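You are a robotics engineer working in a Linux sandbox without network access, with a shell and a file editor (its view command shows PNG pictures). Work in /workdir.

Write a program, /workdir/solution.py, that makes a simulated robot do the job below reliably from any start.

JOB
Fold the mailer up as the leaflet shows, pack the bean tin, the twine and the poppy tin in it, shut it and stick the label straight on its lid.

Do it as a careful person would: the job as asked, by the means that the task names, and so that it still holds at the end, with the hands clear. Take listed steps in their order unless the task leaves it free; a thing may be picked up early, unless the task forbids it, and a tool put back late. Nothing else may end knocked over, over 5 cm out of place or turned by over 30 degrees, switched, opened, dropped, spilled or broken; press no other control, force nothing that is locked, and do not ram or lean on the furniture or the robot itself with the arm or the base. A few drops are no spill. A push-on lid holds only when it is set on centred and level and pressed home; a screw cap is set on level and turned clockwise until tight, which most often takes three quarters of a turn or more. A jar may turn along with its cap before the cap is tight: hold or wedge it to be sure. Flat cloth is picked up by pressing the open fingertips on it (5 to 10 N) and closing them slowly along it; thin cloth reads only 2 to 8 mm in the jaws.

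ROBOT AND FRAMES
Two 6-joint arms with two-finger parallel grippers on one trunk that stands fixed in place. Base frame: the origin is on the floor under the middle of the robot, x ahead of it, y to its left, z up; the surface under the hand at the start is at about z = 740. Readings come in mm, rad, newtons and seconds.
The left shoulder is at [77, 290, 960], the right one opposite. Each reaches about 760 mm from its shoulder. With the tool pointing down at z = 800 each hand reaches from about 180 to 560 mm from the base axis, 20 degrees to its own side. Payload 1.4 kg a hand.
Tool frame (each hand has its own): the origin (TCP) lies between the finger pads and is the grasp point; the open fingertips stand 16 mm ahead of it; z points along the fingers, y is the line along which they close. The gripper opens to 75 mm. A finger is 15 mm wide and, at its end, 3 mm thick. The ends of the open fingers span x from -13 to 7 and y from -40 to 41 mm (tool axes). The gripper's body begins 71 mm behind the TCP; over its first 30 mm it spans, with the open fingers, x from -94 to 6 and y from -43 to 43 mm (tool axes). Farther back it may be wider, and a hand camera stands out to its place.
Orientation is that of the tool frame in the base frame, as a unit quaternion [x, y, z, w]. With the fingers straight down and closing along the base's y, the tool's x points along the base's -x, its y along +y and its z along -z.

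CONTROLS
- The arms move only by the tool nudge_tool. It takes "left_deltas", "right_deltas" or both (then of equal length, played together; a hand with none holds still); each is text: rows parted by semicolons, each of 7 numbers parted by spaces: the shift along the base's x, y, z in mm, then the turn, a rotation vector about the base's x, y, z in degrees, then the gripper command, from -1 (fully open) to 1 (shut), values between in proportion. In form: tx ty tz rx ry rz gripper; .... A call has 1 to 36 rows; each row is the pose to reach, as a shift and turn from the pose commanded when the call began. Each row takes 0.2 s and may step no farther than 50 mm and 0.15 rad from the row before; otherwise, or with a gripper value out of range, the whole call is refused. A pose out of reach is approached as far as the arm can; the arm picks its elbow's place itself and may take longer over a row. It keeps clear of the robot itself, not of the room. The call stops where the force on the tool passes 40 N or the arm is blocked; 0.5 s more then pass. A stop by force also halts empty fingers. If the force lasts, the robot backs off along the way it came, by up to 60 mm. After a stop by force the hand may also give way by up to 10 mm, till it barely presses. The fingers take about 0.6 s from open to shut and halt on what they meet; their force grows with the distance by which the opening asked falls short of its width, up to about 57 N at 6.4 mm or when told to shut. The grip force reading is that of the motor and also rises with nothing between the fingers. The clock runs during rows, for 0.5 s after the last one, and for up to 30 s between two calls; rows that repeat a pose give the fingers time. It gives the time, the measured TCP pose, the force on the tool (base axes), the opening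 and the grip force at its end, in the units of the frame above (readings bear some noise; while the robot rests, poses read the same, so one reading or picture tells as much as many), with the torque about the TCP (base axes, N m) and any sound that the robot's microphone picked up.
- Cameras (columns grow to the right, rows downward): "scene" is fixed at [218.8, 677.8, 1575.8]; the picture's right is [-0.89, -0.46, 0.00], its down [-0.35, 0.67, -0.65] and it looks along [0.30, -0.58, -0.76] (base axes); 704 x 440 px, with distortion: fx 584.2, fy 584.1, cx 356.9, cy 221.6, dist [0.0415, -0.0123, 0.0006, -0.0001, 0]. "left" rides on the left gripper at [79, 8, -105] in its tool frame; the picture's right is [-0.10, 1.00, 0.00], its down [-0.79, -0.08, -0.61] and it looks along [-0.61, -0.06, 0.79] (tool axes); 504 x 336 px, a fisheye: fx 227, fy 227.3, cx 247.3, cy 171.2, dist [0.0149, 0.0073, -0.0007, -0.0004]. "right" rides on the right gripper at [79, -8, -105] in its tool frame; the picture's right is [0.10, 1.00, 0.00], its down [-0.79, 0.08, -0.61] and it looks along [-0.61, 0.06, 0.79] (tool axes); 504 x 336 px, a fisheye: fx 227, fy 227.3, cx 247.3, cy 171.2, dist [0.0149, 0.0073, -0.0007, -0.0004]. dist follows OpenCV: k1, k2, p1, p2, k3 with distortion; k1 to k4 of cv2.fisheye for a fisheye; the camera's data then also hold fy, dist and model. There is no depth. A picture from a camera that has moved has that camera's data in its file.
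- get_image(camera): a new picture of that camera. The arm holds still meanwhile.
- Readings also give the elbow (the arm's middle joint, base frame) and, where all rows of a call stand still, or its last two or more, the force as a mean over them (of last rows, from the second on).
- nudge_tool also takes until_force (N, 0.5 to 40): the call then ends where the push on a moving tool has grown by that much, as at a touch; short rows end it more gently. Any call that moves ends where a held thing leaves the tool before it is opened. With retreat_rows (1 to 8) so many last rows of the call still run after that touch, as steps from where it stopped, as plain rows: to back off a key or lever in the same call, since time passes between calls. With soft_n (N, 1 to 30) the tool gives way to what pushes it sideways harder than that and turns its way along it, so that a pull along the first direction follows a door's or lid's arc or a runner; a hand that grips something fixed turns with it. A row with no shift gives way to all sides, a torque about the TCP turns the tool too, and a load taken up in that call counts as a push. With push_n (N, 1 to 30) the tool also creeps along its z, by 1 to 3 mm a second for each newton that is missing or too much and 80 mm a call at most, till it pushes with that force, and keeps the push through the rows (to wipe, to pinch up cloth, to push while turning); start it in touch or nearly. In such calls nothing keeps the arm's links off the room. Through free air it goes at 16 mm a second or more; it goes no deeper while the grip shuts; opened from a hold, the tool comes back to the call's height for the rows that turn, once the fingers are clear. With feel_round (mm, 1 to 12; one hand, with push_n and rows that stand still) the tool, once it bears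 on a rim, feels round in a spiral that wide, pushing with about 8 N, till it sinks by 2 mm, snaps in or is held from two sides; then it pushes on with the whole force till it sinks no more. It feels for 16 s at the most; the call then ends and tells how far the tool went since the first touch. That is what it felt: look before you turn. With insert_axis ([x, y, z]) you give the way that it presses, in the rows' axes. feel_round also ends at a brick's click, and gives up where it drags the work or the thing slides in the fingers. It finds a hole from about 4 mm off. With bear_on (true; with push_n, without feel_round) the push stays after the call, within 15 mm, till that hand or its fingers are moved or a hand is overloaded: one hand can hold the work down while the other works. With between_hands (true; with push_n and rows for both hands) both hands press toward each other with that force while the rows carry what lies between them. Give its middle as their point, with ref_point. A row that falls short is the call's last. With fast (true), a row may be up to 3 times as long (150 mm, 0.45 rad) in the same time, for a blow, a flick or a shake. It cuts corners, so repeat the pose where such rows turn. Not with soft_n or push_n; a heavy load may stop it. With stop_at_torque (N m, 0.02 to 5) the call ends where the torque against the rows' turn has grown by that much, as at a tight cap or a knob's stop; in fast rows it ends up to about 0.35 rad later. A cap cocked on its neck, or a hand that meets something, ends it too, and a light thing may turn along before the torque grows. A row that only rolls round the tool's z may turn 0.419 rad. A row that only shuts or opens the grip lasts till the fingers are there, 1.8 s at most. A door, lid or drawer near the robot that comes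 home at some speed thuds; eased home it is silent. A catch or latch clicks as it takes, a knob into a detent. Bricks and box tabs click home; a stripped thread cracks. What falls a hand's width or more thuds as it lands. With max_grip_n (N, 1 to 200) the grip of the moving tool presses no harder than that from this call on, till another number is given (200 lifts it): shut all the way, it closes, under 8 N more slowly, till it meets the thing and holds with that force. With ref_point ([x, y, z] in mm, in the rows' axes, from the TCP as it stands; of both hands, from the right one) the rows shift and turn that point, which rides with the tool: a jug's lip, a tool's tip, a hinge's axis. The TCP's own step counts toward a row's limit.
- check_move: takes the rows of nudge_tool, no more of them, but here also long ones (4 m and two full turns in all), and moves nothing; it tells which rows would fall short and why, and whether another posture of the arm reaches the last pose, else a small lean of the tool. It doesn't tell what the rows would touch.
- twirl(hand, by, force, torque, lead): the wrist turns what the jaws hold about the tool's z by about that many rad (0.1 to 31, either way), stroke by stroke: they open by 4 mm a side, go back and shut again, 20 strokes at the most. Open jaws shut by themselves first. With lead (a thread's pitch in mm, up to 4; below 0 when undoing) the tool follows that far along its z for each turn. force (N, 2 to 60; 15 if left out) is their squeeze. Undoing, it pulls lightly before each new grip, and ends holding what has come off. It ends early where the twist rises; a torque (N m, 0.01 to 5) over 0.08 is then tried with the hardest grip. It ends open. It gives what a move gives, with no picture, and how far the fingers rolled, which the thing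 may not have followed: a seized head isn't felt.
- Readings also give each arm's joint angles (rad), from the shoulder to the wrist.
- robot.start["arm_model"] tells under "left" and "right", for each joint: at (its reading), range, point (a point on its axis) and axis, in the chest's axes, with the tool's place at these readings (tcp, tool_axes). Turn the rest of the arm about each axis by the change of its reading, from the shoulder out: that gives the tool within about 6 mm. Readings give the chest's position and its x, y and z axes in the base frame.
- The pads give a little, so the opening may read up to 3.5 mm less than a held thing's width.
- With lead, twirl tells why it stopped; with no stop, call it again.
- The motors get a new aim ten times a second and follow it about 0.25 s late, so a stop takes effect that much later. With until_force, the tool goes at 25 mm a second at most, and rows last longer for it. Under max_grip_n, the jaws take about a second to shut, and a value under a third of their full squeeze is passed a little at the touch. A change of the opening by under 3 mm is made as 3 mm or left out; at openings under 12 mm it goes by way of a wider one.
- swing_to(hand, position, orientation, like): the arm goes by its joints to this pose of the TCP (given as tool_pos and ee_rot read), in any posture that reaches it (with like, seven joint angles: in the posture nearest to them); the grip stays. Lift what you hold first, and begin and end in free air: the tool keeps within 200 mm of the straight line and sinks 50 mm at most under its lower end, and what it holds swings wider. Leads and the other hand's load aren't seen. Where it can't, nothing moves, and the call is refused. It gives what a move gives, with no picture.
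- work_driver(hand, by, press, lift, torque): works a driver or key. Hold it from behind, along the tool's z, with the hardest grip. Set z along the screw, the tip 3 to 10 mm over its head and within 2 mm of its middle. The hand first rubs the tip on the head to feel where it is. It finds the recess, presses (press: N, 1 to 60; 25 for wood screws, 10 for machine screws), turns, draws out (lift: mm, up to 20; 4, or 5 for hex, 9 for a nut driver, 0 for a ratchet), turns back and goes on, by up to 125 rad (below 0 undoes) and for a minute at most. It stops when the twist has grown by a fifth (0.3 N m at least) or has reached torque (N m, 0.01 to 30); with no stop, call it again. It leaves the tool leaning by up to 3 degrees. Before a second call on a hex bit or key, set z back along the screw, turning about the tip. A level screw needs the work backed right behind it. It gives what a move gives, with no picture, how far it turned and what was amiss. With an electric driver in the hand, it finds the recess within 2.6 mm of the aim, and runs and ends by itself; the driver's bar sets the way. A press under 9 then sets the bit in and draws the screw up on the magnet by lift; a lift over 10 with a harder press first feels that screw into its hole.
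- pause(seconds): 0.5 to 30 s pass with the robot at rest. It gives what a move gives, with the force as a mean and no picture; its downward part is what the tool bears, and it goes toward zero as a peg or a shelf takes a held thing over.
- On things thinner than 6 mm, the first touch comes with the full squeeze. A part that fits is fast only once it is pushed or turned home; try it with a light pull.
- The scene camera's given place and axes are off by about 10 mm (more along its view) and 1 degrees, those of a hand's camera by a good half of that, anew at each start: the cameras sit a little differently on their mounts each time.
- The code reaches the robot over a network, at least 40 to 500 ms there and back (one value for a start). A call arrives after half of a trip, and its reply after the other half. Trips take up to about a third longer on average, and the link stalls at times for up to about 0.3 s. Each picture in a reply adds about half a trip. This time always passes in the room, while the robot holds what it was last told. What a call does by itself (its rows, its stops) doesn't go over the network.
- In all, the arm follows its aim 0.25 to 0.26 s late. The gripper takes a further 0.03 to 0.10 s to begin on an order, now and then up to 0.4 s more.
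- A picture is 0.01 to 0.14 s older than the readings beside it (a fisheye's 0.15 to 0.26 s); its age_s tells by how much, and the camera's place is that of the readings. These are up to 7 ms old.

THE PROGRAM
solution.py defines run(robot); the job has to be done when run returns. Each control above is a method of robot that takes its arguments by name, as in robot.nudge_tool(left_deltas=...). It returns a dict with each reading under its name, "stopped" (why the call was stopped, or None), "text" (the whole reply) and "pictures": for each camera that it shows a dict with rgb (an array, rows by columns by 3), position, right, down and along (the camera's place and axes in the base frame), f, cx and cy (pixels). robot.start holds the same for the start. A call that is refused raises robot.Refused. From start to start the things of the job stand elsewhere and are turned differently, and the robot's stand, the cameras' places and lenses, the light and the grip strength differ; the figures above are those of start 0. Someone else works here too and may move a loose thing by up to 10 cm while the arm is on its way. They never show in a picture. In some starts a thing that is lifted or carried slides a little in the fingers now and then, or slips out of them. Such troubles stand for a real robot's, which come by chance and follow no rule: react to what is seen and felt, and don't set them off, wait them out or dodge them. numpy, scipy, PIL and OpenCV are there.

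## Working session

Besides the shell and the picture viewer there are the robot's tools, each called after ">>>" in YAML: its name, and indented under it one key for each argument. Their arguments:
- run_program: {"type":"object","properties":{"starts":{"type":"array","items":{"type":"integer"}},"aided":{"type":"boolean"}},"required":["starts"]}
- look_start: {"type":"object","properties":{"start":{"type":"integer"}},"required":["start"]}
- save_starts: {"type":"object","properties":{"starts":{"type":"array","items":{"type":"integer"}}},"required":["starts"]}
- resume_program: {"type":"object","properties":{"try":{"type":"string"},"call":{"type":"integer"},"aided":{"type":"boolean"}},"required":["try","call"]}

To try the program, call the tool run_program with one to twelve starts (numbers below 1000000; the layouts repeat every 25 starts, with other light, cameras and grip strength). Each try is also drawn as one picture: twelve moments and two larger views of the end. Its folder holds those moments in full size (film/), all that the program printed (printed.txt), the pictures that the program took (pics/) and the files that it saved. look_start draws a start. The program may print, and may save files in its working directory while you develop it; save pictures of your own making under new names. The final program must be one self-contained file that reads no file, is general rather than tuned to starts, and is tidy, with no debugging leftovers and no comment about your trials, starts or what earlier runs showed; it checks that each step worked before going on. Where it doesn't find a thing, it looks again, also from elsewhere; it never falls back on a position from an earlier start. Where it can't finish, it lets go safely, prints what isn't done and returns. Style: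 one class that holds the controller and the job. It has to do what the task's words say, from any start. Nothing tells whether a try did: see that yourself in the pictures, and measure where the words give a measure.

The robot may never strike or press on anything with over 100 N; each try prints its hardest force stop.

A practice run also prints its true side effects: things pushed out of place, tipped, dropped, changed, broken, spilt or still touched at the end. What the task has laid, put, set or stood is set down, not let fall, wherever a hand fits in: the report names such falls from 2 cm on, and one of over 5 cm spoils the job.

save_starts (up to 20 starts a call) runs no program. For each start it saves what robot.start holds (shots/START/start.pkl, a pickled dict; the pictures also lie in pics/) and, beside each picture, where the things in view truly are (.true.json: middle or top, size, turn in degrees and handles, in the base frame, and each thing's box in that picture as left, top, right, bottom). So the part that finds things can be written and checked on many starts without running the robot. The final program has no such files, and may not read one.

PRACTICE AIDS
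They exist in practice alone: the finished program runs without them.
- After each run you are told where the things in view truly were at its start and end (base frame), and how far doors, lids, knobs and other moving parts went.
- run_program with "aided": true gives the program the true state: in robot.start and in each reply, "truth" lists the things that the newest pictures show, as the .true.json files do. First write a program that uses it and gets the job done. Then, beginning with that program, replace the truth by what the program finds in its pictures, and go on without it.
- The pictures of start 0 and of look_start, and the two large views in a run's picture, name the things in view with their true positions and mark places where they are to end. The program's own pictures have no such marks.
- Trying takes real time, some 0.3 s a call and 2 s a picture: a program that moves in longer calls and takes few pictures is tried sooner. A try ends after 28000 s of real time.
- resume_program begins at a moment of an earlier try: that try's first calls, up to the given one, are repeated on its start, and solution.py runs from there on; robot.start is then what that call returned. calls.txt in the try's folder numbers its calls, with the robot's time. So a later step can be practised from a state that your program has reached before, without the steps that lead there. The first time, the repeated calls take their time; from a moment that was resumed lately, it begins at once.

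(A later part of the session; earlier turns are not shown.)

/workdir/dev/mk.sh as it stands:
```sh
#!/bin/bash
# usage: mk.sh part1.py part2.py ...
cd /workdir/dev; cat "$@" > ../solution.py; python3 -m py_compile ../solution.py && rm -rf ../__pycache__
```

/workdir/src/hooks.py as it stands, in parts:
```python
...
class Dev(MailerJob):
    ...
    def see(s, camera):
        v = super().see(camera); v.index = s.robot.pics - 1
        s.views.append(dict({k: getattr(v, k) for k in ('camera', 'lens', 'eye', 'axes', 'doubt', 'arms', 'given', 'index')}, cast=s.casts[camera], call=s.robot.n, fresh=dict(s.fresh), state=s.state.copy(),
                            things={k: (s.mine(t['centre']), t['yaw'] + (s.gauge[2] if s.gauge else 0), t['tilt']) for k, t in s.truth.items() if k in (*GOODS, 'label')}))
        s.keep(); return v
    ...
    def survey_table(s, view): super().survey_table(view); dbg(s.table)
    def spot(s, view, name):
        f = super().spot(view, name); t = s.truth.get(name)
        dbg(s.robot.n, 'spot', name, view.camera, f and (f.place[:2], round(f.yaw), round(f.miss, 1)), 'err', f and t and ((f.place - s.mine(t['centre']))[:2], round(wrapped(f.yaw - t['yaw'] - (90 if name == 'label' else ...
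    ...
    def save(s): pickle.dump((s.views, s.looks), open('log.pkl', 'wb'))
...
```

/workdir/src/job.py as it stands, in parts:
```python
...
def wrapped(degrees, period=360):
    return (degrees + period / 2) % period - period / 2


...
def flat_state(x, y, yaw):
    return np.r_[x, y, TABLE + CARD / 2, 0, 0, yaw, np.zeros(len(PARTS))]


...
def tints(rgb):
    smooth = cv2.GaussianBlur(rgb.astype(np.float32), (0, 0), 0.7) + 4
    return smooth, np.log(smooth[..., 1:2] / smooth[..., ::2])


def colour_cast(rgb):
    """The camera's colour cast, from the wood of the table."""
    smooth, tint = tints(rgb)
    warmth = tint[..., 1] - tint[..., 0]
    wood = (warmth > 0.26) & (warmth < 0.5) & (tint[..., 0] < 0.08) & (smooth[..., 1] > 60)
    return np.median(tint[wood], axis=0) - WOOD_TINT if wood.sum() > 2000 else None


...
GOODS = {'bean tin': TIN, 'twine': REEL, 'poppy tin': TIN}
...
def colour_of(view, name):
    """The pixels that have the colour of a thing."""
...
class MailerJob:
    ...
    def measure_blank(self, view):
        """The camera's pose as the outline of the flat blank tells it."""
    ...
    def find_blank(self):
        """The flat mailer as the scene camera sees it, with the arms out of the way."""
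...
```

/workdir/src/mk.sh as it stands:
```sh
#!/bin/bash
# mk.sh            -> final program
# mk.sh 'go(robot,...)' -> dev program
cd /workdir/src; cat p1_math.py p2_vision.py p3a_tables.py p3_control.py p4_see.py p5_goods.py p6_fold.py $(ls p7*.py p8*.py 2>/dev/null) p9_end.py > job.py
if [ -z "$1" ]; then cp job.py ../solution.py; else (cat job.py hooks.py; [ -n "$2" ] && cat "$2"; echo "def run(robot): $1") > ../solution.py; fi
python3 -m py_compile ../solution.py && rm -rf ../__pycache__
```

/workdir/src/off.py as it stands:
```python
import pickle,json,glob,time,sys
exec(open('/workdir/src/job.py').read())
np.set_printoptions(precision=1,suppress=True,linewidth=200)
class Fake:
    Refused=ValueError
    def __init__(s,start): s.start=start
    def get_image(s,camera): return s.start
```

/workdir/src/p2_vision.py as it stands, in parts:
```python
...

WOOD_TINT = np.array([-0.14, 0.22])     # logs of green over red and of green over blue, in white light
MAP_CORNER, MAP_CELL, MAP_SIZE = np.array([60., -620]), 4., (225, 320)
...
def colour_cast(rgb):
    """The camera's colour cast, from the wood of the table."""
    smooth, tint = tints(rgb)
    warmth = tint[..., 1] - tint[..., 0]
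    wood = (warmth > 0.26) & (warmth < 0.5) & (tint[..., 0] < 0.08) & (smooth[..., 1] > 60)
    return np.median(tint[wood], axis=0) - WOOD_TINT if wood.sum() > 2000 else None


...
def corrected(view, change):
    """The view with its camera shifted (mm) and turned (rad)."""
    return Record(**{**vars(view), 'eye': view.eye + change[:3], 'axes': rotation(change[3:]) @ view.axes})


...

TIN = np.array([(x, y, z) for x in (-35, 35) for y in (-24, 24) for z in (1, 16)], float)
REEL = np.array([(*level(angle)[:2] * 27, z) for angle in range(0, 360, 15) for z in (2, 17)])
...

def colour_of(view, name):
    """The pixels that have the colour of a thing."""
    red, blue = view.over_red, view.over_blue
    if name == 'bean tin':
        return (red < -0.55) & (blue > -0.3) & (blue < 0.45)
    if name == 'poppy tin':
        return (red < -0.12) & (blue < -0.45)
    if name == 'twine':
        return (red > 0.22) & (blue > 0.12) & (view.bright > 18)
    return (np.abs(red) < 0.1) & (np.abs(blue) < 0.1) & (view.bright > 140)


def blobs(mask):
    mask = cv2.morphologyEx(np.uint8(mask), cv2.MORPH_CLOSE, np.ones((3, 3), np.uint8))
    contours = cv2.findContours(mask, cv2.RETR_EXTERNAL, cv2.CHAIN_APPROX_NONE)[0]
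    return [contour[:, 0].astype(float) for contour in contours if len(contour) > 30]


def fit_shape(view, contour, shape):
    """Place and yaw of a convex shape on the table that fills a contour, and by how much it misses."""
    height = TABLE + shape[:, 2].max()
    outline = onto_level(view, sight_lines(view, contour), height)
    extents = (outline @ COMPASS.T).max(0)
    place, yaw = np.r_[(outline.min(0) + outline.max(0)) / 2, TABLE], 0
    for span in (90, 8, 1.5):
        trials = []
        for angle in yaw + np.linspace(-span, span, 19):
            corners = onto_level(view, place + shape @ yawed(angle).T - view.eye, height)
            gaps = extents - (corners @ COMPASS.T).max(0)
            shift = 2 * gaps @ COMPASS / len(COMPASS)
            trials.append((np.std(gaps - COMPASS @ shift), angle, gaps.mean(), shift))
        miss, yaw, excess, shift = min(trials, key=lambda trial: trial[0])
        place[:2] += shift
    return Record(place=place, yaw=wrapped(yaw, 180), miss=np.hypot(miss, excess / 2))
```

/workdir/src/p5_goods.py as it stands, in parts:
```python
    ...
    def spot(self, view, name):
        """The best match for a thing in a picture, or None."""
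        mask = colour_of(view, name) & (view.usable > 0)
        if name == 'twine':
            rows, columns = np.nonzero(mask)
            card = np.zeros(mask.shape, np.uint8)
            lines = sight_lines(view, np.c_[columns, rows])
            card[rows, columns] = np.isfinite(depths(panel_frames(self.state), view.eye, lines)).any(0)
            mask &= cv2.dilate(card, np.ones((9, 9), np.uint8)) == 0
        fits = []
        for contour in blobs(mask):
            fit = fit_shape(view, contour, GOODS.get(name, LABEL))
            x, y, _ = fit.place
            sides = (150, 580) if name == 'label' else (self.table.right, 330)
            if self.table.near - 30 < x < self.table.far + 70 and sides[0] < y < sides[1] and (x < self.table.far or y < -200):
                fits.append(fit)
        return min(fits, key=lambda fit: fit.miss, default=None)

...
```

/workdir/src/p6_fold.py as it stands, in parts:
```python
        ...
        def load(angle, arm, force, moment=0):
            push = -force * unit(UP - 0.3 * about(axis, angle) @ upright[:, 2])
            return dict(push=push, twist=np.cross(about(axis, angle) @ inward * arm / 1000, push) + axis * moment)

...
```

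```bash
cd /workdir && for r in 060 062 063; do echo == $r; tail -n 32 runs/${r}_start1/solution.py | cut -c1-260; done; cat dev/box.py | head -60
```

```text
== 060
def shut(d,h,y=-14,bv=(-10,50,-30),brace=True):
    o=OTHER[h]; d.locate(); base=dict(TRAY,wingL=95,wingR=95,back=90); d.skip=('tuck','lid'); t0=truth(d,'tuck flap',52); l0=truth(d,'lid',0); tool=lambda a:ry(D(-a))@own((0,25,-90))
    def at(l,t,s,gap,a,f,fl=0,off=1.5,**kw):
        F=frames(dict(base,lid=l,tuck=t)); R,p=F['tuck']; L=F['lid'][0]
        return S(R@[253.7+s,y,-off]+p,tool(a),gap=gap,off=-gap/2,push=f*(R[:,2] if t>90 else -L[:,0])+fl*L[:,2],**kw)
    def say(t):
        if not d.truth: return d.say(t)
        R,p=frames(dict(base,lid=truth(d,'lid',0),tuck=truth(d,'tuck flap',0)))['tuck']; P,Q=d.now(h); m=d.truth['mailer']
        q=R.T@(rz(D(m['yaw']+90)).T@(P-Q[:,1]*d.r[h+'_opening']/2-np.r_[m['centre'][:2],741.5])-p); d.say('%s s=%.0f n=%.0f'%(t,q[0]-253.7,q[2]),h)
    d.mv(h,at(l0,t0,42,64,15,0,0,45,step=25),at(l0,t0,42,64,12,0,0,8,step=8)); say('over'); d.extra=np.zeros(3)
    for a in((l0,t0+8,42,64,12,1),(l0+2,104,42,56,14,1.8),(l0+4,108,41,44,15,2,.7),(36,110,40,44,20,2,1.6),(45,112,40,44,25,2.2,2),(53,113,40,44,29,2.3,2.2),(60,113,40,44,33,2.3,2.2),(66,112,39,44,36,2.2,2.2)): d.firm(h,at(*a)); say('%s %s'%(a[:2],np.round(d.e
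    p=d.where(h); d.mv(h,S(push=(0,0,0),n=3),S(p-tool(36)[:,2]*50,gap=55))
    if brace: d.mv(o,S((95,80,80),push=(0,0,0),step=20)); d.fly(o,(30,230,150),(10,30,-30))
    d.rise(h,170); d.say('off',h); d.mark('entered')
def press_lid(d,h):
    d.locate(); base=dict(TRAY,back=91)
    def top(l,f,off=2,**kw): return S(on('lid',dict(base,lid=l),134.2+95,0,-off),(10,15,-90),gap=0,push=f*normal('lid',dict(base,lid=l)),**kw)
    d.mv(h,top(58,0,20))
    for a in((66,1.5),(75,2.5),(82,3),(89,4),(89,8),(89,14)): d.mv(h,top(*a,n=3),S(n=2)); d.say(a,h)
    d.mv(h,top(89,0,n=3),top(75,0),top(60,0,20)); d.say('off',h); d.fly(h,(-30,200,200),(10,20,-75)); d.mark('pressed')
def lab(d,tag):
    t={t['name']:t for t in d.r.get('truth',[])}.get('label'); d.rep('left',tag); dbg('    ',t and {k:v for k,v in t.items() if k not in('name','box')})
def run(robot):
    watchdog(1500); h='left'
    d=begin(robot,'059/pressed'); L=d.truth['label']; a=D(L['yaw']+90); u=np.array([np.cos(a),np.sin(a),0]); e=np.array(L['centre'])-u*(45.5-14)
    R=rz(a)@ry(D(-60))@lean(0,0,-90)
    d.to(h,e-u*50+UP*90,R,G(30)); d.do(h,dict(p=e-u*45+UP*5),dict(p=e-u*10,step=6),dict(p=e,step=4),dict(n=2)); lab(d,'at'); d.pic('scene'); d.pic(h)
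    d.do(h,dict(g=1,n=6),max_grip_n=30); lab(d,'shut'); d.pic('scene'); d.pic(h); d.mark('pinched')
    for k in(15,35,60,100):
        d.do(h,dict(p=e+UP*k+u*k*0.1,step=5),dict(n=1)); lab(d,k); d.pic('scene')
    d.pic(h); d.mark('peeled')
    d.to('right',[400,60,900],pitched(D(70),45)); d.pic('right')
== 062
def shut(d,h,y=-14,bv=(-10,50,-30),brace=True):
    o=OTHER[h]; d.locate(); base=dict(TRAY,wingL=95,wingR=95,back=90); d.skip=('tuck','lid'); t0=truth(d,'tuck flap',52); l0=truth(d,'lid',0); tool=lambda a:ry(D(-a))@own((0,25,-90))
    def at(l,t,s,gap,a,f,fl=0,off=1.5,**kw):
        F=frames(dict(base,lid=l,tuck=t)); R,p=F['tuck']; L=F['lid'][0]
        return S(R@[253.7+s,y,-off]+p,tool(a),gap=gap,off=-gap/2,push=f*(R[:,2] if t>90 else -L[:,0])+fl*L[:,2],**kw)
    def say(t):
        if not d.truth: return d.say(t)
        R,p=frames(dict(base,lid=truth(d,'lid',0),tuck=truth(d,'tuck flap',0)))['tuck']; P,Q=d.now(h); m=d.truth['mailer']
        q=R.T@(rz(D(m['yaw']+90)).T@(P-Q[:,1]*d.r[h+'_opening']/2-np.r_[m['centre'][:2],741.5])-p); d.say('%s s=%.0f n=%.0f'%(t,q[0]-253.7,q[2]),h)
    d.mv(h,at(l0,t0,42,64,15,0,0,45,step=25),at(l0,t0,42,64,12,0,0,8,step=8)); say('over'); d.extra=np.zeros(3)
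    for a in((l0,t0+8,42,64,12,1),(l0+2,104,42,56,14,1.8),(l0+4,108,41,44,15,2,.7),(36,110,40,44,20,2,1.6),(45,112,40,44,25,2.2,2),(53,113,40,44,29,2.3,2.2),(60,113,40,44,33,2.3,2.2),(66,112,39,44,36,2.2,2.2)): d.firm(h,at(*a)); say('%s %s'%(a[:2],np.round(d.e
    p=d.where(h); d.mv(h,S(push=(0,0,0),n=3),S(p-tool(36)[:,2]*50,gap=55))
    if brace: d.mv(o,S((95,80,80),push=(0,0,0),step=20)); d.fly(o,(30,230,150),(10,30,-30))
    d.rise(h,170); d.say('off',h); d.mark('entered')
def press_lid(d,h):
    d.locate(); base=dict(TRAY,back=91)
    def top(l,f,off=2,**kw): return S(on('lid',dict(base,lid=l),134.2+95,0,-off),(10,15,-90),gap=0,push=f*normal('lid',dict(base,lid=l)),**kw)
    d.mv(h,top(58,0,20))
    for a in((66,1.5),(75,2.5),(82,3),(89,4),(89,8),(89,14)): d.mv(h,top(*a,n=3),S(n=2)); d.say(a,h)
    d.mv(h,top(89,0,n=3),top(75,0),top(60,0,20)); d.say('off',h); d.fly(h,(-30,200,200),(10,20,-75)); d.mark('pressed')
def lab(d,tag):
    T={t['name']:t for t in d.r.get('truth',[])}; t=T.get('label'); f=T.get('label feeder'); d.rep('left',tag); dbg('    ',t and (t['centre'],t['yaw'],t['tilt'],t['foot_top_z']),f and (f['centre'],f['tilt']))
def run(robot):
    watchdog(1500); h='left'
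    d=begin(robot,'059/pressed'); L=d.truth['label']; a=D(L['yaw']+90); u=np.array([np.cos(a),np.sin(a),0]); v=np.cross(UP,u); e=np.array(L['centre'])-u*(45.5-14)+v*44
    R=rz(a)@ry(D(-62))@lean(0,0,-90)
    d.to(h,e-u*50+UP*90,R,G(30)); d.do(h,dict(p=e-u*45+UP*5),dict(p=e-u*10,step=6),dict(p=e+UP*2,step=4),dict(n=2)); lab(d,'at')
    d.do(h,dict(g=1,n=6),max_grip_n=30); lab(d,'shut'); d.pic('scene'); d.pic(h); d.mark('pinched'); e=d.now(h)[0]
    for k,s in((10,1),(20,4),(32,9),(45,15),(60,22),(80,30),(110,40)):
        d.do(h,dict(p=e+UP*k-v*s+u*3,step=5),dict(n=2)); lab(d,k); d.pic('scene')
        if (d.want[h][0]-d.now(h)[0])[2]>26: break
    d.pic(h); d.mark('peeled')
== 063
def shut(d,h,y=-14,bv=(-10,50,-30),brace=True):
    o=OTHER[h]; d.locate(); base=dict(TRAY,wingL=95,wingR=95,back=90); d.skip=('tuck','lid'); t0=truth(d,'tuck flap',52); l0=truth(d,'lid',0); tool=lambda a:ry(D(-a))@own((0,25,-90))
    def at(l,t,s,gap,a,f,fl=0,off=1.5,**kw):
        F=frames(dict(base,lid=l,tuck=t)); R,p=F['tuck']; L=F['lid'][0]
        return S(R@[253.7+s,y,-off]+p,tool(a),gap=gap,off=-gap/2,push=f*(R[:,2] if t>90 else -L[:,0])+fl*L[:,2],**kw)
    def say(t):
        if not d.truth: return d.say(t)
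        R,p=frames(dict(base,lid=truth(d,'lid',0),tuck=truth(d,'tuck flap',0)))['tuck']; P,Q=d.now(h); m=d.truth['mailer']
        q=R.T@(rz(D(m['yaw']+90)).T@(P-Q[:,1]*d.r[h+'_opening']/2-np.r_[m['centre'][:2],741.5])-p); d.say('%s s=%.0f n=%.0f'%(t,q[0]-253.7,q[2]),h)
    d.mv(h,at(l0,t0,42,64,15,0,0,45,step=25),at(l0,t0,42,64,12,0,0,8,step=8)); say('over'); d.extra=np.zeros(3)
    for a in((l0,t0+8,42,64,12,1),(l0+2,104,42,56,14,1.8),(l0+4,108,41,44,15,2,.7),(36,110,40,44,20,2,1.6),(45,112,40,44,25,2.2,2),(53,113,40,44,29,2.3,2.2),(60,113,40,44,33,2.3,2.2),(66,112,39,44,36,2.2,2.2)): d.firm(h,at(*a)); say('%s %s'%(a[:2],np.round(d.e
    p=d.where(h); d.mv(h,S(push=(0,0,0),n=3),S(p-tool(36)[:,2]*50,gap=55))
    if brace: d.mv(o,S((95,80,80),push=(0,0,0),step=20)); d.fly(o,(30,230,150),(10,30,-30))
    d.rise(h,170); d.say('off',h); d.mark('entered')
def press_lid(d,h):
    d.locate(); base=dict(TRAY,back=91)
    def top(l,f,off=2,**kw): return S(on('lid',dict(base,lid=l),134.2+95,0,-off),(10,15,-90),gap=0,push=f*normal('lid',dict(base,lid=l)),**kw)
    d.mv(h,top(58,0,20))
    for a in((66,1.5),(75,2.5),(82,3),(89,4),(89,8),(89,14)): d.mv(h,top(*a,n=3),S(n=2)); d.say(a,h)
    d.mv(h,top(89,0,n=3),top(75,0),top(60,0,20)); d.say('off',h); d.fly(h,(-30,200,200),(10,20,-75)); d.mark('pressed')
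def lab(d,tag,h='left'):
    T={t['name']:t for t in d.r.get('truth',[])}; t=T.get('label'); d.say(tag,h); m=d.truth['mailer']
    if t: dbg('    label',np.round(rz(-D(m['yaw']+90))@(np.array(t['centre'])-m['centre'])),t['yaw']-m['yaw'],t['tilt'],t['foot_top_z'])
def run(robot):
    watchdog(1500); h='left'
    d=begin(robot,'062/peeled'); d.locate(); R=ry(D(-62))@lean(0,0,-90); arc=lambda t:np.array([47-77*np.cos(D(t)),44,77+77*np.sin(D(t))])
    d.fly('right',(0,230,190),(10,30,0),0); d.fly(h,arc(45)+[0,0,30],R); lab(d,'over'); d.fly('right',(20,90,170),(10,35,-30)); d.pic('right'); d.pic('scene')
    for t in(45,38,30,22,15,8,3): d.mv(h,S(arc(t),step=4),S(n=2)); lab(d,t); t in(38,22,3) and (d.pic('right'),d.pic('scene'))
    d.mark('laid')
    d.mv(h,S(gap=14,off=-7,at=arc(3),n=4),max_grip_n=200); lab(d,'open'); d.pic('right')
    for k in(10,20,35): d.mv(h,S(arc(3)-[k,0,0],off=-7,step=4),S(n=1)); lab(d,k); d.pic('right')
    d.pic('scene')
OTHER={'left':'right','right':'left'}
def own(v): return v if np.ndim(v)==2 else lean(v[0],-v[1],v[2])
class Counter:
    def __init__(s,robot,n): s.robot=robot; s.n=n; s.Refused=robot.Refused; s.start=robot.start
    def __getattr__(s,k):
        f=getattr(s.robot,k)
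        def g(**kw):
            s.n+=1; return f(**kw)
        return g
class Box(Ctl):
    def keep(s):
        s.calls=s.robot.n; pickle.dump(s.__getstate__(),open(f'state_{s.calls}.pkl','wb'))
    def mark(s,name):
        s.calls=s.robot.n; dbg('MARK',name,'call',s.calls); pickle.dump(s.__getstate__(),open(f'state_{name}.pkl','wb'))
    def locate(s):
        T=s.truth; m=T['mailer']; s.c=np.array([m['centre'][0],m['centre'][1],741.5]); s.B=rz(D(m['yaw']+90)); 
    def way(s,h,at=None,lean_=None,gap=None,push=None,off=0,twist=(0,0,0),**kw):
        k=SIDE[h]; w=dict(kw)
        if lean_ is not None: s.lean[h]=lean_
        M=np.diag([1.,k,1]); w['R']=s.B@M@own(s.lean[h])@M
        if at is not None: w['p']=s.c+s.B@(np.array(at,float)*[1,k,1])-w['R'][:,1]*k*off
        if gap is not None: w['g']=1-2*gap/75
        if push is not None: w['F']=np.r_[s.B@M@push,k*s.B@M@twist]
        return w
    def mv(s,h,*steps,**kw):
        return s.do(h,*[s.way(h,**st) for st in steps],**kw)
    def fly(s,h,at,lean_,gap=None,off=0):
        if h in getattr(s,'lost',()):
            s.lost.discard(h); s.swing(h,*pose(s.r,h)); dbg('resync',h)
        w=s.way(h,at,lean_,gap,off=off); return s.to(h,w['p'],w['R'],w.get('g'))
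    def firm(s,h,step,limit=4,gain=0.7):
        """a step with the extra push that the lag of the steps before has asked for"""
        w=s.way(h,**step); w['F']=w.get('F',np.zeros(6))+np.r_[s.extra,0,0,0]; s.do(h,w,dict(n=1))
        p,R,P,A=fk(h,s.q[h],True); J=np.cross(A,(p+R@TIP-P)/1000); C=J.T@(J/KP[:,None])
        e=s.want[h][0]-s.now(h)[0]; e*=max(0,1-2/(np.linalg.norm(e)+1e-9))
        F=s.extra+gain*np.linalg.solve(C+np.eye(3)*1.5e-3,e/1000); s.extra=F*min(1,limit/(np.linalg.norm(F)+1e-9))
    def where(s,h):
        p,R=s.now(h); return s.B.T@(p-s.c)*[1,SIDE[h],1]
    def rise(s,h,z):
        p,R=s.want[h]; s.do(h,dict(F=[0,0,0]),dict(p=[p[0],p[1],s.c[2]+z],step=25))
    def note(s,r):
        T=r.get('truth',[]); m={t['name']:t for t in T}
        for w,kids in(('back',('lid','left back ear','right back ear')),('front',('left front ear','right front ear'))):
            for k in kids:
                t=m.get('mailer '+k)
                if t and 'mailer %s wall'%w not in m and hasattr(s,'B'):
                    if k=='lid': v=s.B.T@(t['pivot']-s.c)-[61.3,0,0]
                    else: v=s.B.T@t['axis']; v=v*np.sign(v[2]+1e-6)*[1 if w=='back' else -1,1,1]
                    if v[2]>0.1: m['mailer %s wall'%w]=u=dict(name='mailer %s wall'%w,now=np.degrees(np.arctan2(v[2],v[0]))); T.append(u)
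        s.clicks=getattr(s,'clicks',0)+r.get('text','').count('click'); super().note(r)
    def say(s,tag,h=None):
        m={t['name']:t for t in s.r.get('truth',[])}
        a={k.replace('mailer ','').replace('left ','L').replace('right ','R').replace('wall','').replace('front ear','fe').replace('back ear','be').replace(' ',''):round(t['now']) for k,t in sorted(m.items()) if 'now' in t}
        old=s.__dict__.setdefault('said',{}); a={k:v for k,v in a.items() if abs(v-old.get(k,0))>1.5}; old.update(a)
        b=m.get('mailer'); f=''; b=b and (*map(int,b['centre']),int(b['yaw']+90),b['tilt']); same=b==old.get('box'); old['box']=b
        if h: f='%s at %s err %s F %s op %.0f'%(h[0],np.round(s.where(h)),np.round(s.B.T@(s.now(h)[0]-s.want[h][0])*[1,SIDE[h],1]),np.round(s.r[h+'_force']),s.r[h+'_opening'])
        dbg(s.robot.n,'%.0fs'%s.r['time'],tag,f,' '.join('%s=%d'%kv for kv in a.items()),'' if same else b)
        if b and b[4]>40: raise RuntimeError('tipped')
    def upright(s,h,at,ahead=12,roll=0):
        k=SIDE[h]; p=s.c+s.B@[at[0],k*at[1],0]; u=s.B.T@unit([p[0]-60,p[1]-300*k,0])
```

```bash
cd /workdir/src && cat > /tmp/t_cast.py <<'E'
exec(open('/workdir/src/off.py').read())
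from PIL import Image
np.set_printoptions(precision=2)
tiles=[]
for n in range(12):
    s=pickle.load(open(f'/workdir/shots/{n}/start.pkl','rb'))
    out=[n]
    for cam in ('scene','left','right'):
        rgb=s['pictures'][cam]['rgb']; smooth,tint=tints(rgb)
        green=(tint[...,0]>0.28)&(smooth[...,1]>40)
        c=colour_cast(rgb)
        out+= [cam[0], None if c is None else np.round(c,2), np.round(np.median(tint[green],axis=0)-[0.46,0.21],2) if green.sum()>500 else None]
    print(*out)
    T={t['name']:t for t in json.load(open(glob.glob(f'/workdir/shots/{n}/pics/*scene.true.json')[0]))['things']}
    row=[]
    for k in GOODS:
        if k in T:
            l,t,r,b=T[k]['box']; cx,cy=int((l+r)/2),int((t+b)/2); im=np.pad(s['pictures']['scene']['rgb'],((30,30),(30,30),(0,0)))[cy+5:cy+55,cx+5:cx+55]
        else: im=np.zeros((50,50,3),np.uint8)
        row.append(cv2.resize(im,None,fx=4,fy=4,interpolation=cv2.INTER_NEAREST))
    tiles.append(np.vstack(row))
Image.fromarray(np.vstack([np.hstack(tiles[:6]),np.hstack(tiles[6:])])).save('/workdir/pics/a.png')
E
python3 /tmp/t_cast.py
```

```text
0 s [-0.02  0.04] [-0.01  0.03] l [-0.05  0.05] [-0.05  0.06] r [-0.01  0.05] [-0.01  0.04]Traceback (most recent call last):
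  File "/tmp/t_cast.py", line 18, in <module>
    l,t,r,b=T[k]['box']; cx,cy=int((l+r)/2),int((t+b)/2); im=np.pad(s['pictures']['scene']['rgb'],((30,30),(30,30),(0,0)))[cy+5:cy+55,cx+5:cx+55]
            ~~~~^^^^^^^
KeyError: 'box'
```

View /workdir/pics/a.png

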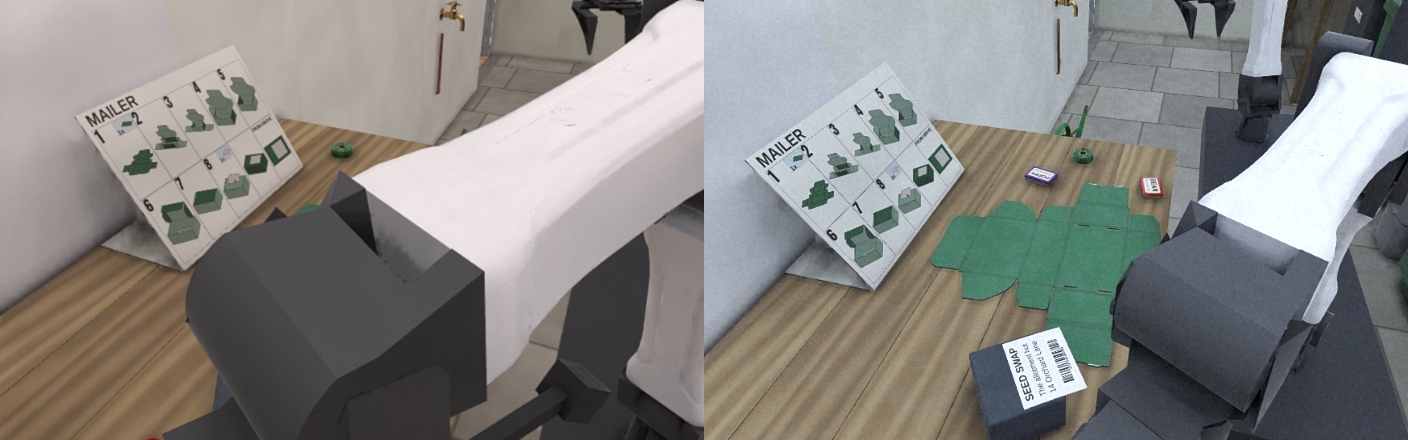

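```bash
cd /workdir/src && python3 -c "
import json,glob
T=json.load(open(glob.glob('/workdir/shots/0/pics/*scene.true.json')[0]));print(T.keys());print([t for t in T['things'] if 'tin' in t['name']])"
```

```text
dict_keys(['time_s', 'things'])
[{'name': 'bean tin', 'centre': [424.0, -198.0, 748.0], 'size': [70.0, 48.0, 16.0], 'yaw': 145.0, 'tilt': 0, 'foot_top_z': [740.0, 756.0]}, {'name': 'poppy tin', 'centre': [308.0, -147.0, 748.0], 'size': [70.0, 48.0, 16.0], 'yaw': -114.0, 'tilt': 0, 'foot_top_z': [740.0, 756.0], 'box': [509, 177, 550, 211]}]
```

```bash
cd /workdir/src && sed -i "s/if k in T:/if 'box' in T.get(k,{}):/" /tmp/t_cast.py && python3 /tmp/t_cast.py
```

```text
0 s [-0.02  0.04] [-0.01  0.03] l [-0.05  0.05] [-0.05  0.06] r [-0.01  0.05] [-0.01  0.04]
1 s [-0.04  0.04] [-0.05  0.04] l [0.02 0.01] [0.01 0.02] r [-0.    0.01] [-0.02  0.02]
2 s [ 0.01 -0.03] [ 0.01 -0.03] l [ 0.04 -0.03] [ 0.06 -0.04] r [ 0.03 -0.03] [ 0.03 -0.03]
3 s [-0.04  0.07] [-0.04  0.07] l [-0.01  0.02] [-0.01  0.01] r [-0.03  0.04] [-0.04  0.04]
4 s [ 0.06 -0.02] [ 0.05 -0.02] l [ 0.05 -0.  ] [0.04 0.  ] r [ 0.05 -0.02] [ 0.04 -0.01]
5 s [0.   0.06] [-0.01  0.07] l [0.03 0.04] [0.02 0.05] r [0.03 0.04] [0.02 0.04]
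6 s [-0.01  0.01] [-0.01  0.01] l [-0.01 -0.03] [-0.03 -0.03] r [ 0.06 -0.02] [ 0.06 -0.02]
7 s [0.04 0.03] [0.03 0.03] l [0.03 0.07] [0.01 0.08] r [0.01 0.04] [-0.01  0.05]
8 s [ 0.05 -0.04] [ 0.05 -0.04] l [ 0.04 -0.04] [ 0.04 -0.04] r [ 0.05 -0.03] [ 0.06 -0.05]
9 s [ 0.04 -0.03] [ 0.04 -0.03] l [-0.01  0.  ] [-0.    0.01] r [ 0.03 -0.05] [ 0.06 -0.05]
10 s None [ 0.12 -0.06] l [ 0.07 -0.01] [0.06 0.  ] r [ 0.06 -0.01] [ 0.05 -0.  ]
11 s [ 0.02 -0.05] [ 0.02 -0.04] l [ 0.03 -0.04] [ 0.02 -0.04] r [ 0.04 -0.03] [ 0.04 -0.03]
```

View /workdir/pics/a.png

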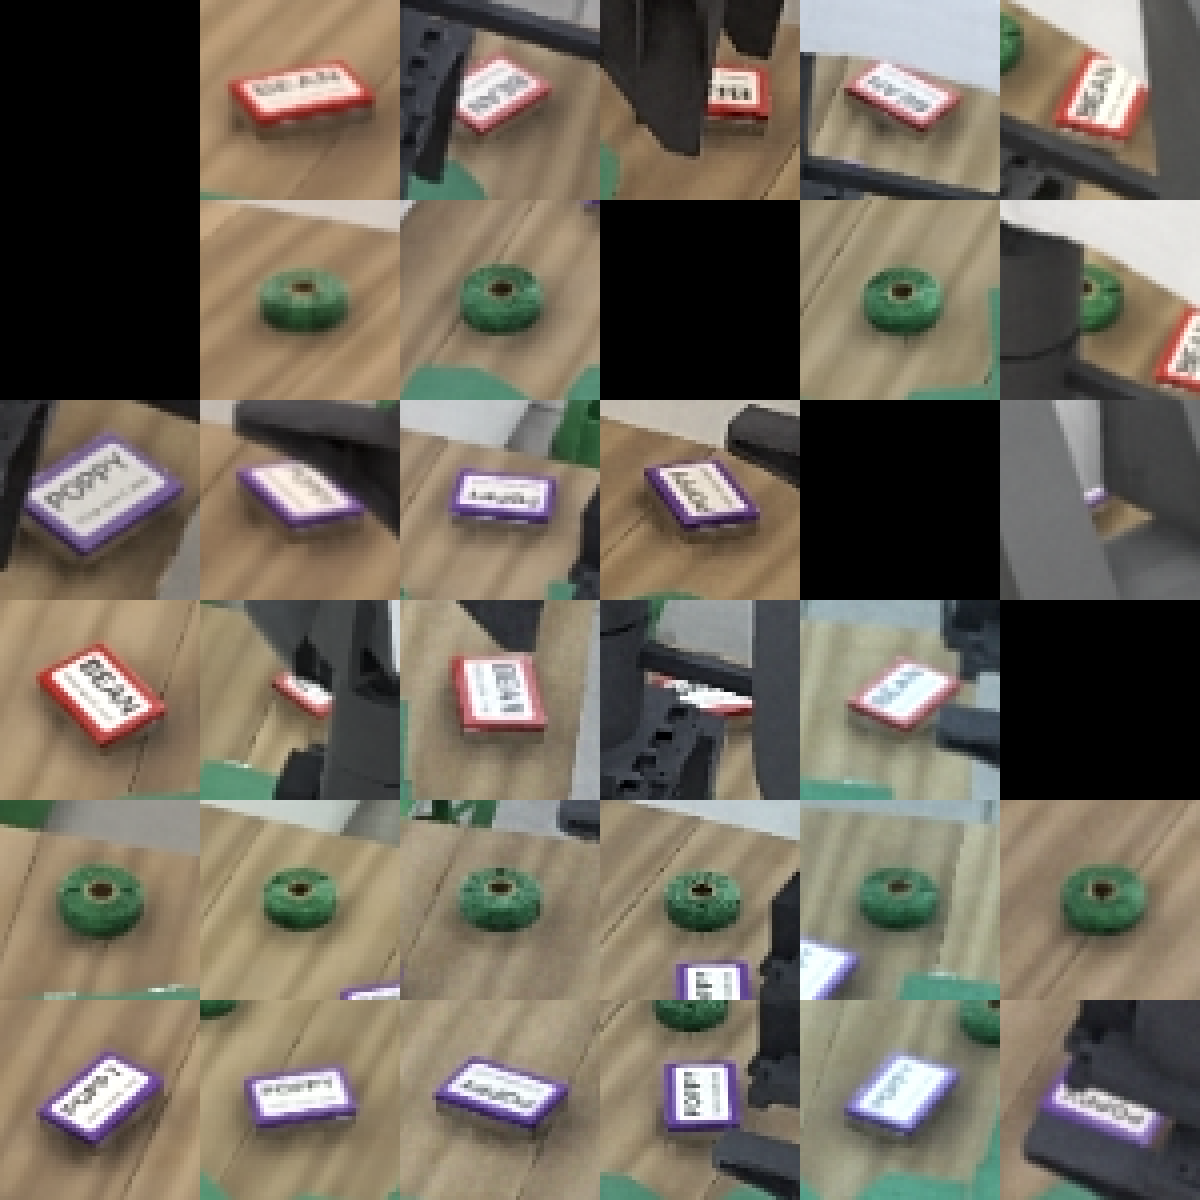

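```bash
cd /workdir/src && python3 - <<'E'
import re
s=open('p2_vision.py').read()
s=s.replace("WOOD_TINT = np.array([-0.14, 0.22])     # logs of green over red and of green over blue, in white light","CARD_TINT = np.array([0.46, 0.21])      # logs of green over red and of green over blue, in white light")
s=s.replace('''    """The camera's colour cast, from the wood of the table."""
    smooth, tint = tints(rgb)
    warmth = tint[..., 1] - tint[..., 0]
    wood = (warmth > 0.26) & (warmth < 0.5) & (tint[..., 0] < 0.08) & (smooth[..., 1] > 60)
    return np.median(tint[wood], axis=0) - WOOD_TINT if wood.sum() > 2000 else None
''','''    """The camera's colour cast, from the green card."""
    smooth, tint = tints(rgb)
    card = (tint[..., 0] > 0.28) & (tint[..., 1] > 0) & (smooth[..., 1] > 70)
    return np.median(tint[card], axis=0) - CARD_TINT if card.sum() > 5000 else None
''')
s=s.replace("TIN = np.array([(x, y, z) for x in (-35, 35) for y in (-24, 24) for z in (1, 16)], float)","TIN = np.array([(x, y, z) for x in (-35, 35) for y in (-24, 24) for z in (10, 16)], float)      # its coloured lid")
s=s.replace("return (red < -0.55) & (blue > -0.3) & (blue < 0.45)","return (red + 0.6 * blue < -0.25) & (blue > -0.2) & (view.bright > 15)")
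s=s.replace("return (red < -0.12) & (blue < -0.45)","return (red < -0.04) & (blue < -0.25) & (view.bright > 15)")
s=s.replace('''    mask = cv2.morphologyEx(np.uint8(mask), cv2.MORPH_CLOSE, np.ones((3, 3), np.uint8))
    contours = cv2.findContours(mask, cv2.RETR_EXTERNAL, cv2.CHAIN_APPROX_NONE)[0]
    return [contour[:, 0].astype(float) for contour in contours if len(contour) > 30]
''','''    """The border pixels of each patch in a mask; small gaps do not part a patch."""
    mask, square = np.uint8(mask), np.ones((3, 3), np.uint8)
    count, patches = cv2.connectedComponents(cv2.dilate(mask, square, iterations=2))
    rows, columns = np.nonzero(mask - cv2.erode(mask, square))
    borders = [np.c_[columns, rows][patches[rows, columns] == k] for k in range(1, count)]
    return [border.astype(float) for border in borders if len(border) > 35]
''')
open('p2_vision.py','w').write(s)
E
./mk.sh "go(robot,final='prepare',limit=900)"; ls /tmp/t*.py; cat > /tmp/t_spot.py <<'E'
exec(open('/workdir/src/off.py').read())
for n in range(12):
    s=pickle.load(open(f'/workdir/shots/{n}/start.pkl','rb')); T={t['name']:t for t in json.load(open(glob.glob(f'/workdir/shots/{n}/pics/*scene.true.json')[0]))['things']}
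    j=MailerJob(Fake(s)); j.go_aside=lambda h:None; v=j.find_blank(); place=j.state[[0,1,5]]
    m=T['mailer']; place=np.array([*m['centre'][:2],wrapped(m['yaw']+90)]); j.state=flat_state(*place); f=j.measure_blank(v); v=corrected(v,f.camera)
    j.survey_table(v); out=[n,np.round([j.table.near,j.table.right,j.table.far])]
    for k in (*GOODS,'label'):
        f=j.spot(v,k); t=T.get(k)
        out+=[k[:2], f and t and (np.round((f.place-t['centre'])[:2]).tolist(), 0 if k=='twine' else round(wrapped(f.yaw-t['yaw']-(90 if k=='label' else 0),180)), round(f.miss,1))]
    print(*out)
E
python3 /tmp/t_spot.py | sed 's/np.float64//g'
```

```text
/tmp/t_cast.py
0 [ 264. -396.  774.] be None tw None po ([-3.0, 2.0], -1, (2.6)) la ([2.0, -3.0], 0, (0.5))
1 [ 264. -496.  774.] be ([-1.0, 1.0], 0, (1.8)) tw ([-2.0, 4.0], 0, (3.5)) po ([-1.0, 5.0], 30, (6.4)) la ([-2.0, -0.0], 0, (0.5))
2 [ 164. -400.  674.] be ([-13.0, 9.0], -10, (7.5)) tw ([-2.0, -2.0], 0, (1.9)) po ([-3.0, -1.0], -1, (3.0)) la ([3.0, -2.0], -1, (0.7))
3 [ 176. -400.  678.] be ([-22.0, -6.0], 82, (7.7)) tw None po ([-5.0, -0.0], 1, (3.7)) la ([3.0, -2.0], 0, (0.4))
4 [ 264. -396.  778.] be ([-2.0, 8.0], 25, (6.6)) tw ([-1.0, 2.0], 0, (2.2)) po None la ([-2.0, -2.0], 0, (0.6))
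5 [ 212. -396.  722.] be ([3.0, 3.0], 1, (4.7)) tw ([-10.0, -4.0], 0, (6.1)) po None la ([-1.0, -0.0], 0, (0.6))
6 [ 264. -400.  774.] be ([-3.0, -2.0], 2, (1.3)) tw ([-3.0, -0.0], 0, (1.8)) po ([-3.0, -3.0], 0, (2.0)) la ([1.0, -3.0], 0, (0.6))
7 [ 316. -452.  826.] be ([11.0, 25.0], -87, (10.9)) tw ([-4.0, -1.0], 0, (2.5)) po ([-2.0, 0.0], -1, (2.6)) la ([2.0, -1.0], -1, (0.6))
8 [ 216. -400.  730.] be ([-0.0, 1.0], 0, (2.0)) tw ([-1.0, 1.0], 0, (2.7)) po ([-4.0, 7.0], 19, (6.8)) la ([1.0, 1.0], 0, (0.7))
9 [ 216. -496.  726.] be None tw ([-3.0, 1.0], 0, (2.6)) po ([-1.0, 1.0], 0, (2.2)) la ([1.0, -1.0], 0, (0.4))
10 [ 316. -400.  826.] be ([-6.0, 7.0], -22, (6.8)) tw ([-3.0, 1.0], 0, (2.7)) po ([-5.0, 8.0], -31, (7.8)) la ([6.0, -1.0], 1, (3.1))
11 [ 216. -348.  726.] be None tw ([-2.0, -1.0], 0, (2.2)) po ([1.0, 7.0], -7, (5.5)) la ([1.0, -0.0], -1, (0.7))
```

```bash
cd /workdir/src && cat > /tmp/t_mask.py <<'E'
exec(open('/workdir/src/off.py').read())
from PIL import Image
tiles=[]
for n,k in ((1,'poppy tin'),(8,'poppy tin'),(10,'poppy tin'),(10,'bean tin'),(3,'poppy tin'),(1,'bean tin')):
    s=pickle.load(open(f'/workdir/shots/{n}/start.pkl','rb')); T={t['name']:t for t in json.load(open(glob.glob(f'/workdir/shots/{n}/pics/*scene.true.json')[0]))['things']}
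    j=MailerJob(Fake(s)); v=j.see('scene'); l,t,r,b=T[k]['box']; cx,cy=int((l+r)/2),int((t+b)/2); c=lambda a:cv2.resize(a[cy-25:cy+25,cx-25:cx+25],None,fx=4,fy=4,interpolation=cv2.INTER_NEAREST)
    g=lambda a:np.dstack([np.uint8(np.clip(a,0,255))]*3)
    tiles.append(np.vstack([c(s['pictures']['scene']['rgb']),c(g(colour_of(v,k)*255)),c(g(128+v.over_red*200)),c(g(128+v.over_blue*200))]))
Image.fromarray(np.hstack(tiles)).save('/workdir/pics/a.png')
E
python3 /tmp/t_mask.py
```

```text
(no output)
```

View /workdir/pics/a.png

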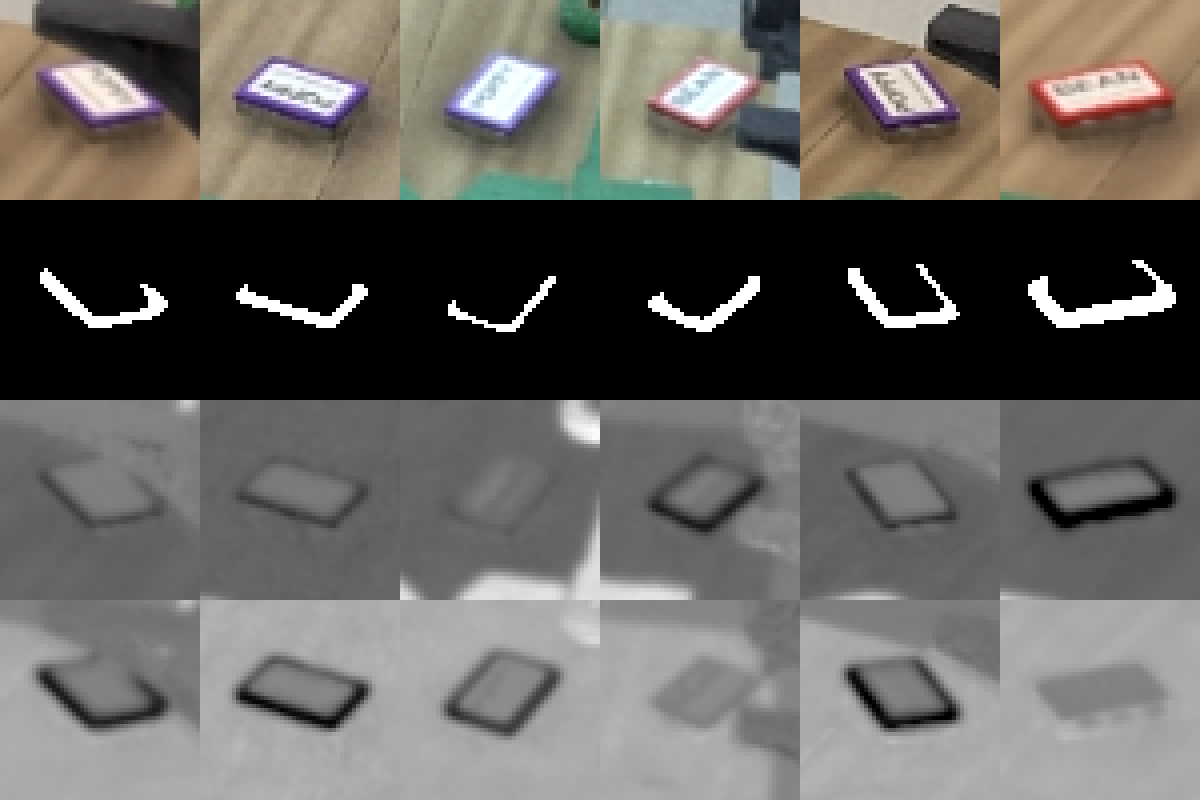

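```bash
cd /workdir/src && python3 - <<'E'
s=open('p2_vision.py').read()
a=s.index('def colour_of'); b=s.index('def fit_shape')
s=s[:a]+'''def colour_of(view, name):
    """The pixels that may have the colour of a thing, and those that surely have."""
    red, blue = view.over_red, view.over_blue
    if name == 'bean tin':
        strength = -(red + 0.6 * blue) / 0.13 * (blue > -0.12)
    elif name == 'poppy tin':
        strength = -blue / 0.1 * (red < -0.02)
    elif name == 'twine':
        strength = red / 0.18 * (blue > 0.12)
    else:
        strength = 2. * ((np.abs(red) < 0.1) & (np.abs(blue) < 0.1) & (view.bright > 140))
    strength = strength * (view.bright > 18) * view.usable
    return strength > 1, strength > 1.9


def blobs(mask, sure):
    """The border pixels of each patch in a mask that has sure pixels; small gaps do not part a patch."""
    mask, square = np.uint8(mask), np.ones((3, 3), np.uint8)
    patches = cv2.connectedComponents(cv2.dilate(mask, square))[1]
    rows, columns = np.nonzero(mask - cv2.erode(mask, square))
    borders = [np.c_[columns, rows][patches[rows, columns] == k] for k in np.flatnonzero(np.bincount(patches[sure]) > 15)]
    return [border.astype(float) for border in borders if len(border) > 35]


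'''+s[b:]
open('p2_vision.py','w').write(s)
s=open('p5_goods.py').read()
s=s.replace("mask = colour_of(view, name) & (view.usable > 0)","mask, sure = colour_of(view, name)").replace("blobs(mask):","blobs(mask, sure & mask):")
open('p5_goods.py','w').write(s)
E
./mk.sh "go(robot,final='prepare',limit=900)"; python3 /tmp/t_spot.py | sed 's/np.float64//g'
```

```text
0 [ 264. -396.  774.] be None tw None po ([-2.0, 1.0], -2, (1.9)) la ([2.0, -3.0], 0, (0.5))
1 [ 264. -496.  774.] be ([-0.0, 0.0], 2, (1.1)) tw ([-2.0, 4.0], 0, (2.7)) po ([-2.0, 3.0], 9, (5.2)) la ([-2.0, -0.0], 0, (0.5))
2 [ 164. -400.  674.] be ([-6.0, -2.0], 3, (3.6)) tw ([-2.0, -2.0], 0, (1.7)) po ([-2.0, -2.0], 0, (1.9)) la ([3.0, -2.0], -1, (0.7))
3 [ 176. -400.  678.] be ([-21.0, -6.0], 86, (6.3)) tw None po ([-5.0, -0.0], 0, (1.9)) la ([3.0, -2.0], 0, (0.4))
4 [ 264. -396.  778.] be ([0.0, 2.0], 4, (2.2)) tw ([-1.0, 1.0], 0, (1.7)) po None la ([-2.0, -2.0], 0, (0.6))
5 [ 212. -396.  722.] be ([4.0, 2.0], 3, (4.0)) tw ([-9.0, -4.0], 0, (5.7)) po None la ([-1.0, -0.0], 0, (0.6))
6 [ 264. -400.  774.] be ([-3.0, -2.0], 1, (1.0)) tw ([-2.0, -0.0], 0, (1.7)) po ([-3.0, -3.0], 0, (1.0)) la ([1.0, -3.0], 0, (0.6))
7 [ 316. -452.  826.] be ([12.0, 22.0], -90, (9.0)) tw ([-4.0, -2.0], 0, (2.3)) po ([-2.0, -0.0], 0, (1.7)) la ([2.0, -1.0], -1, (0.6))
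8 [ 216. -400.  730.] be ([-0.0, -0.0], 0, (1.0)) tw ([-1.0, 1.0], 0, (2.3)) po ([-1.0, -0.0], -1, (1.6)) la ([1.0, 1.0], 0, (0.7))
9 [ 216. -496.  726.] be ([-20.0, 11.0], 2, (12.4)) tw ([-3.0, 1.0], 0, (2.1)) po ([-2.0, -1.0], 0, (1.5)) la ([1.0, -1.0], 0, (0.4))
10 [ 316. -400.  826.] be ([-4.0, 0.0], 0, (1.4)) tw ([-2.0, 1.0], 0, (2.3)) po ([-2.0, 1.0], -1, (2.4)) la ([7.0, 0.0], 3, (4.1))
11 [ 216. -348.  726.] be None tw ([-2.0, -1.0], 0, (2.0)) po ([-0.0, 4.0], -5, (2.6)) la ([1.0, -0.0], -1, (0.7))
```

```bash
cd /workdir/src && python3 - <<'E'
s=open('p2_vision.py').read()
s=s.replace("strength = 2. * ((np.abs(red) < 0.1) & (np.abs(blue) < 0.1) & (view.bright > 140))","strength = 2. * ((np.abs(red) < 0.1) & (np.abs(blue) < 0.1) & (view.bright > 140) | (view.bright > 240))")
open('p2_vision.py','w').write(s)
s=open('p5_goods.py').read()
s=s.replace("(self.table.right, 330)","(self.table.right - 60, 330)")
open('p5_goods.py','w').write(s)
E
./mk.sh "go(robot,final='prepare',limit=900)"; python3 /tmp/t_spot.py | sed 's/np.float64//g' | awk '{print $1, $(NF-4),$(NF-3),$(NF-2),$(NF-1),$NF}'
```

```text
0 la ([2.0, -3.0], 0, (0.5))
1 la ([-2.0, -0.0], 0, (0.5))
2 la ([3.0, -2.0], -1, (0.7))
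3 la ([3.0, -2.0], 0, (0.4))
4 la ([-2.0, -2.0], 0, (0.6))
5 la ([-1.0, -0.0], 0, (0.6))
6 la ([1.0, -3.0], 0, (0.6))
7 la ([2.0, -1.0], -1, (0.6))
8 la ([1.0, 1.0], 0, (0.7))
9 la ([1.0, -1.0], 0, (0.4))
10 la ([5.0, -2.0], 1, (2.3))
11 la ([1.0, -0.0], -1, (0.7))
```

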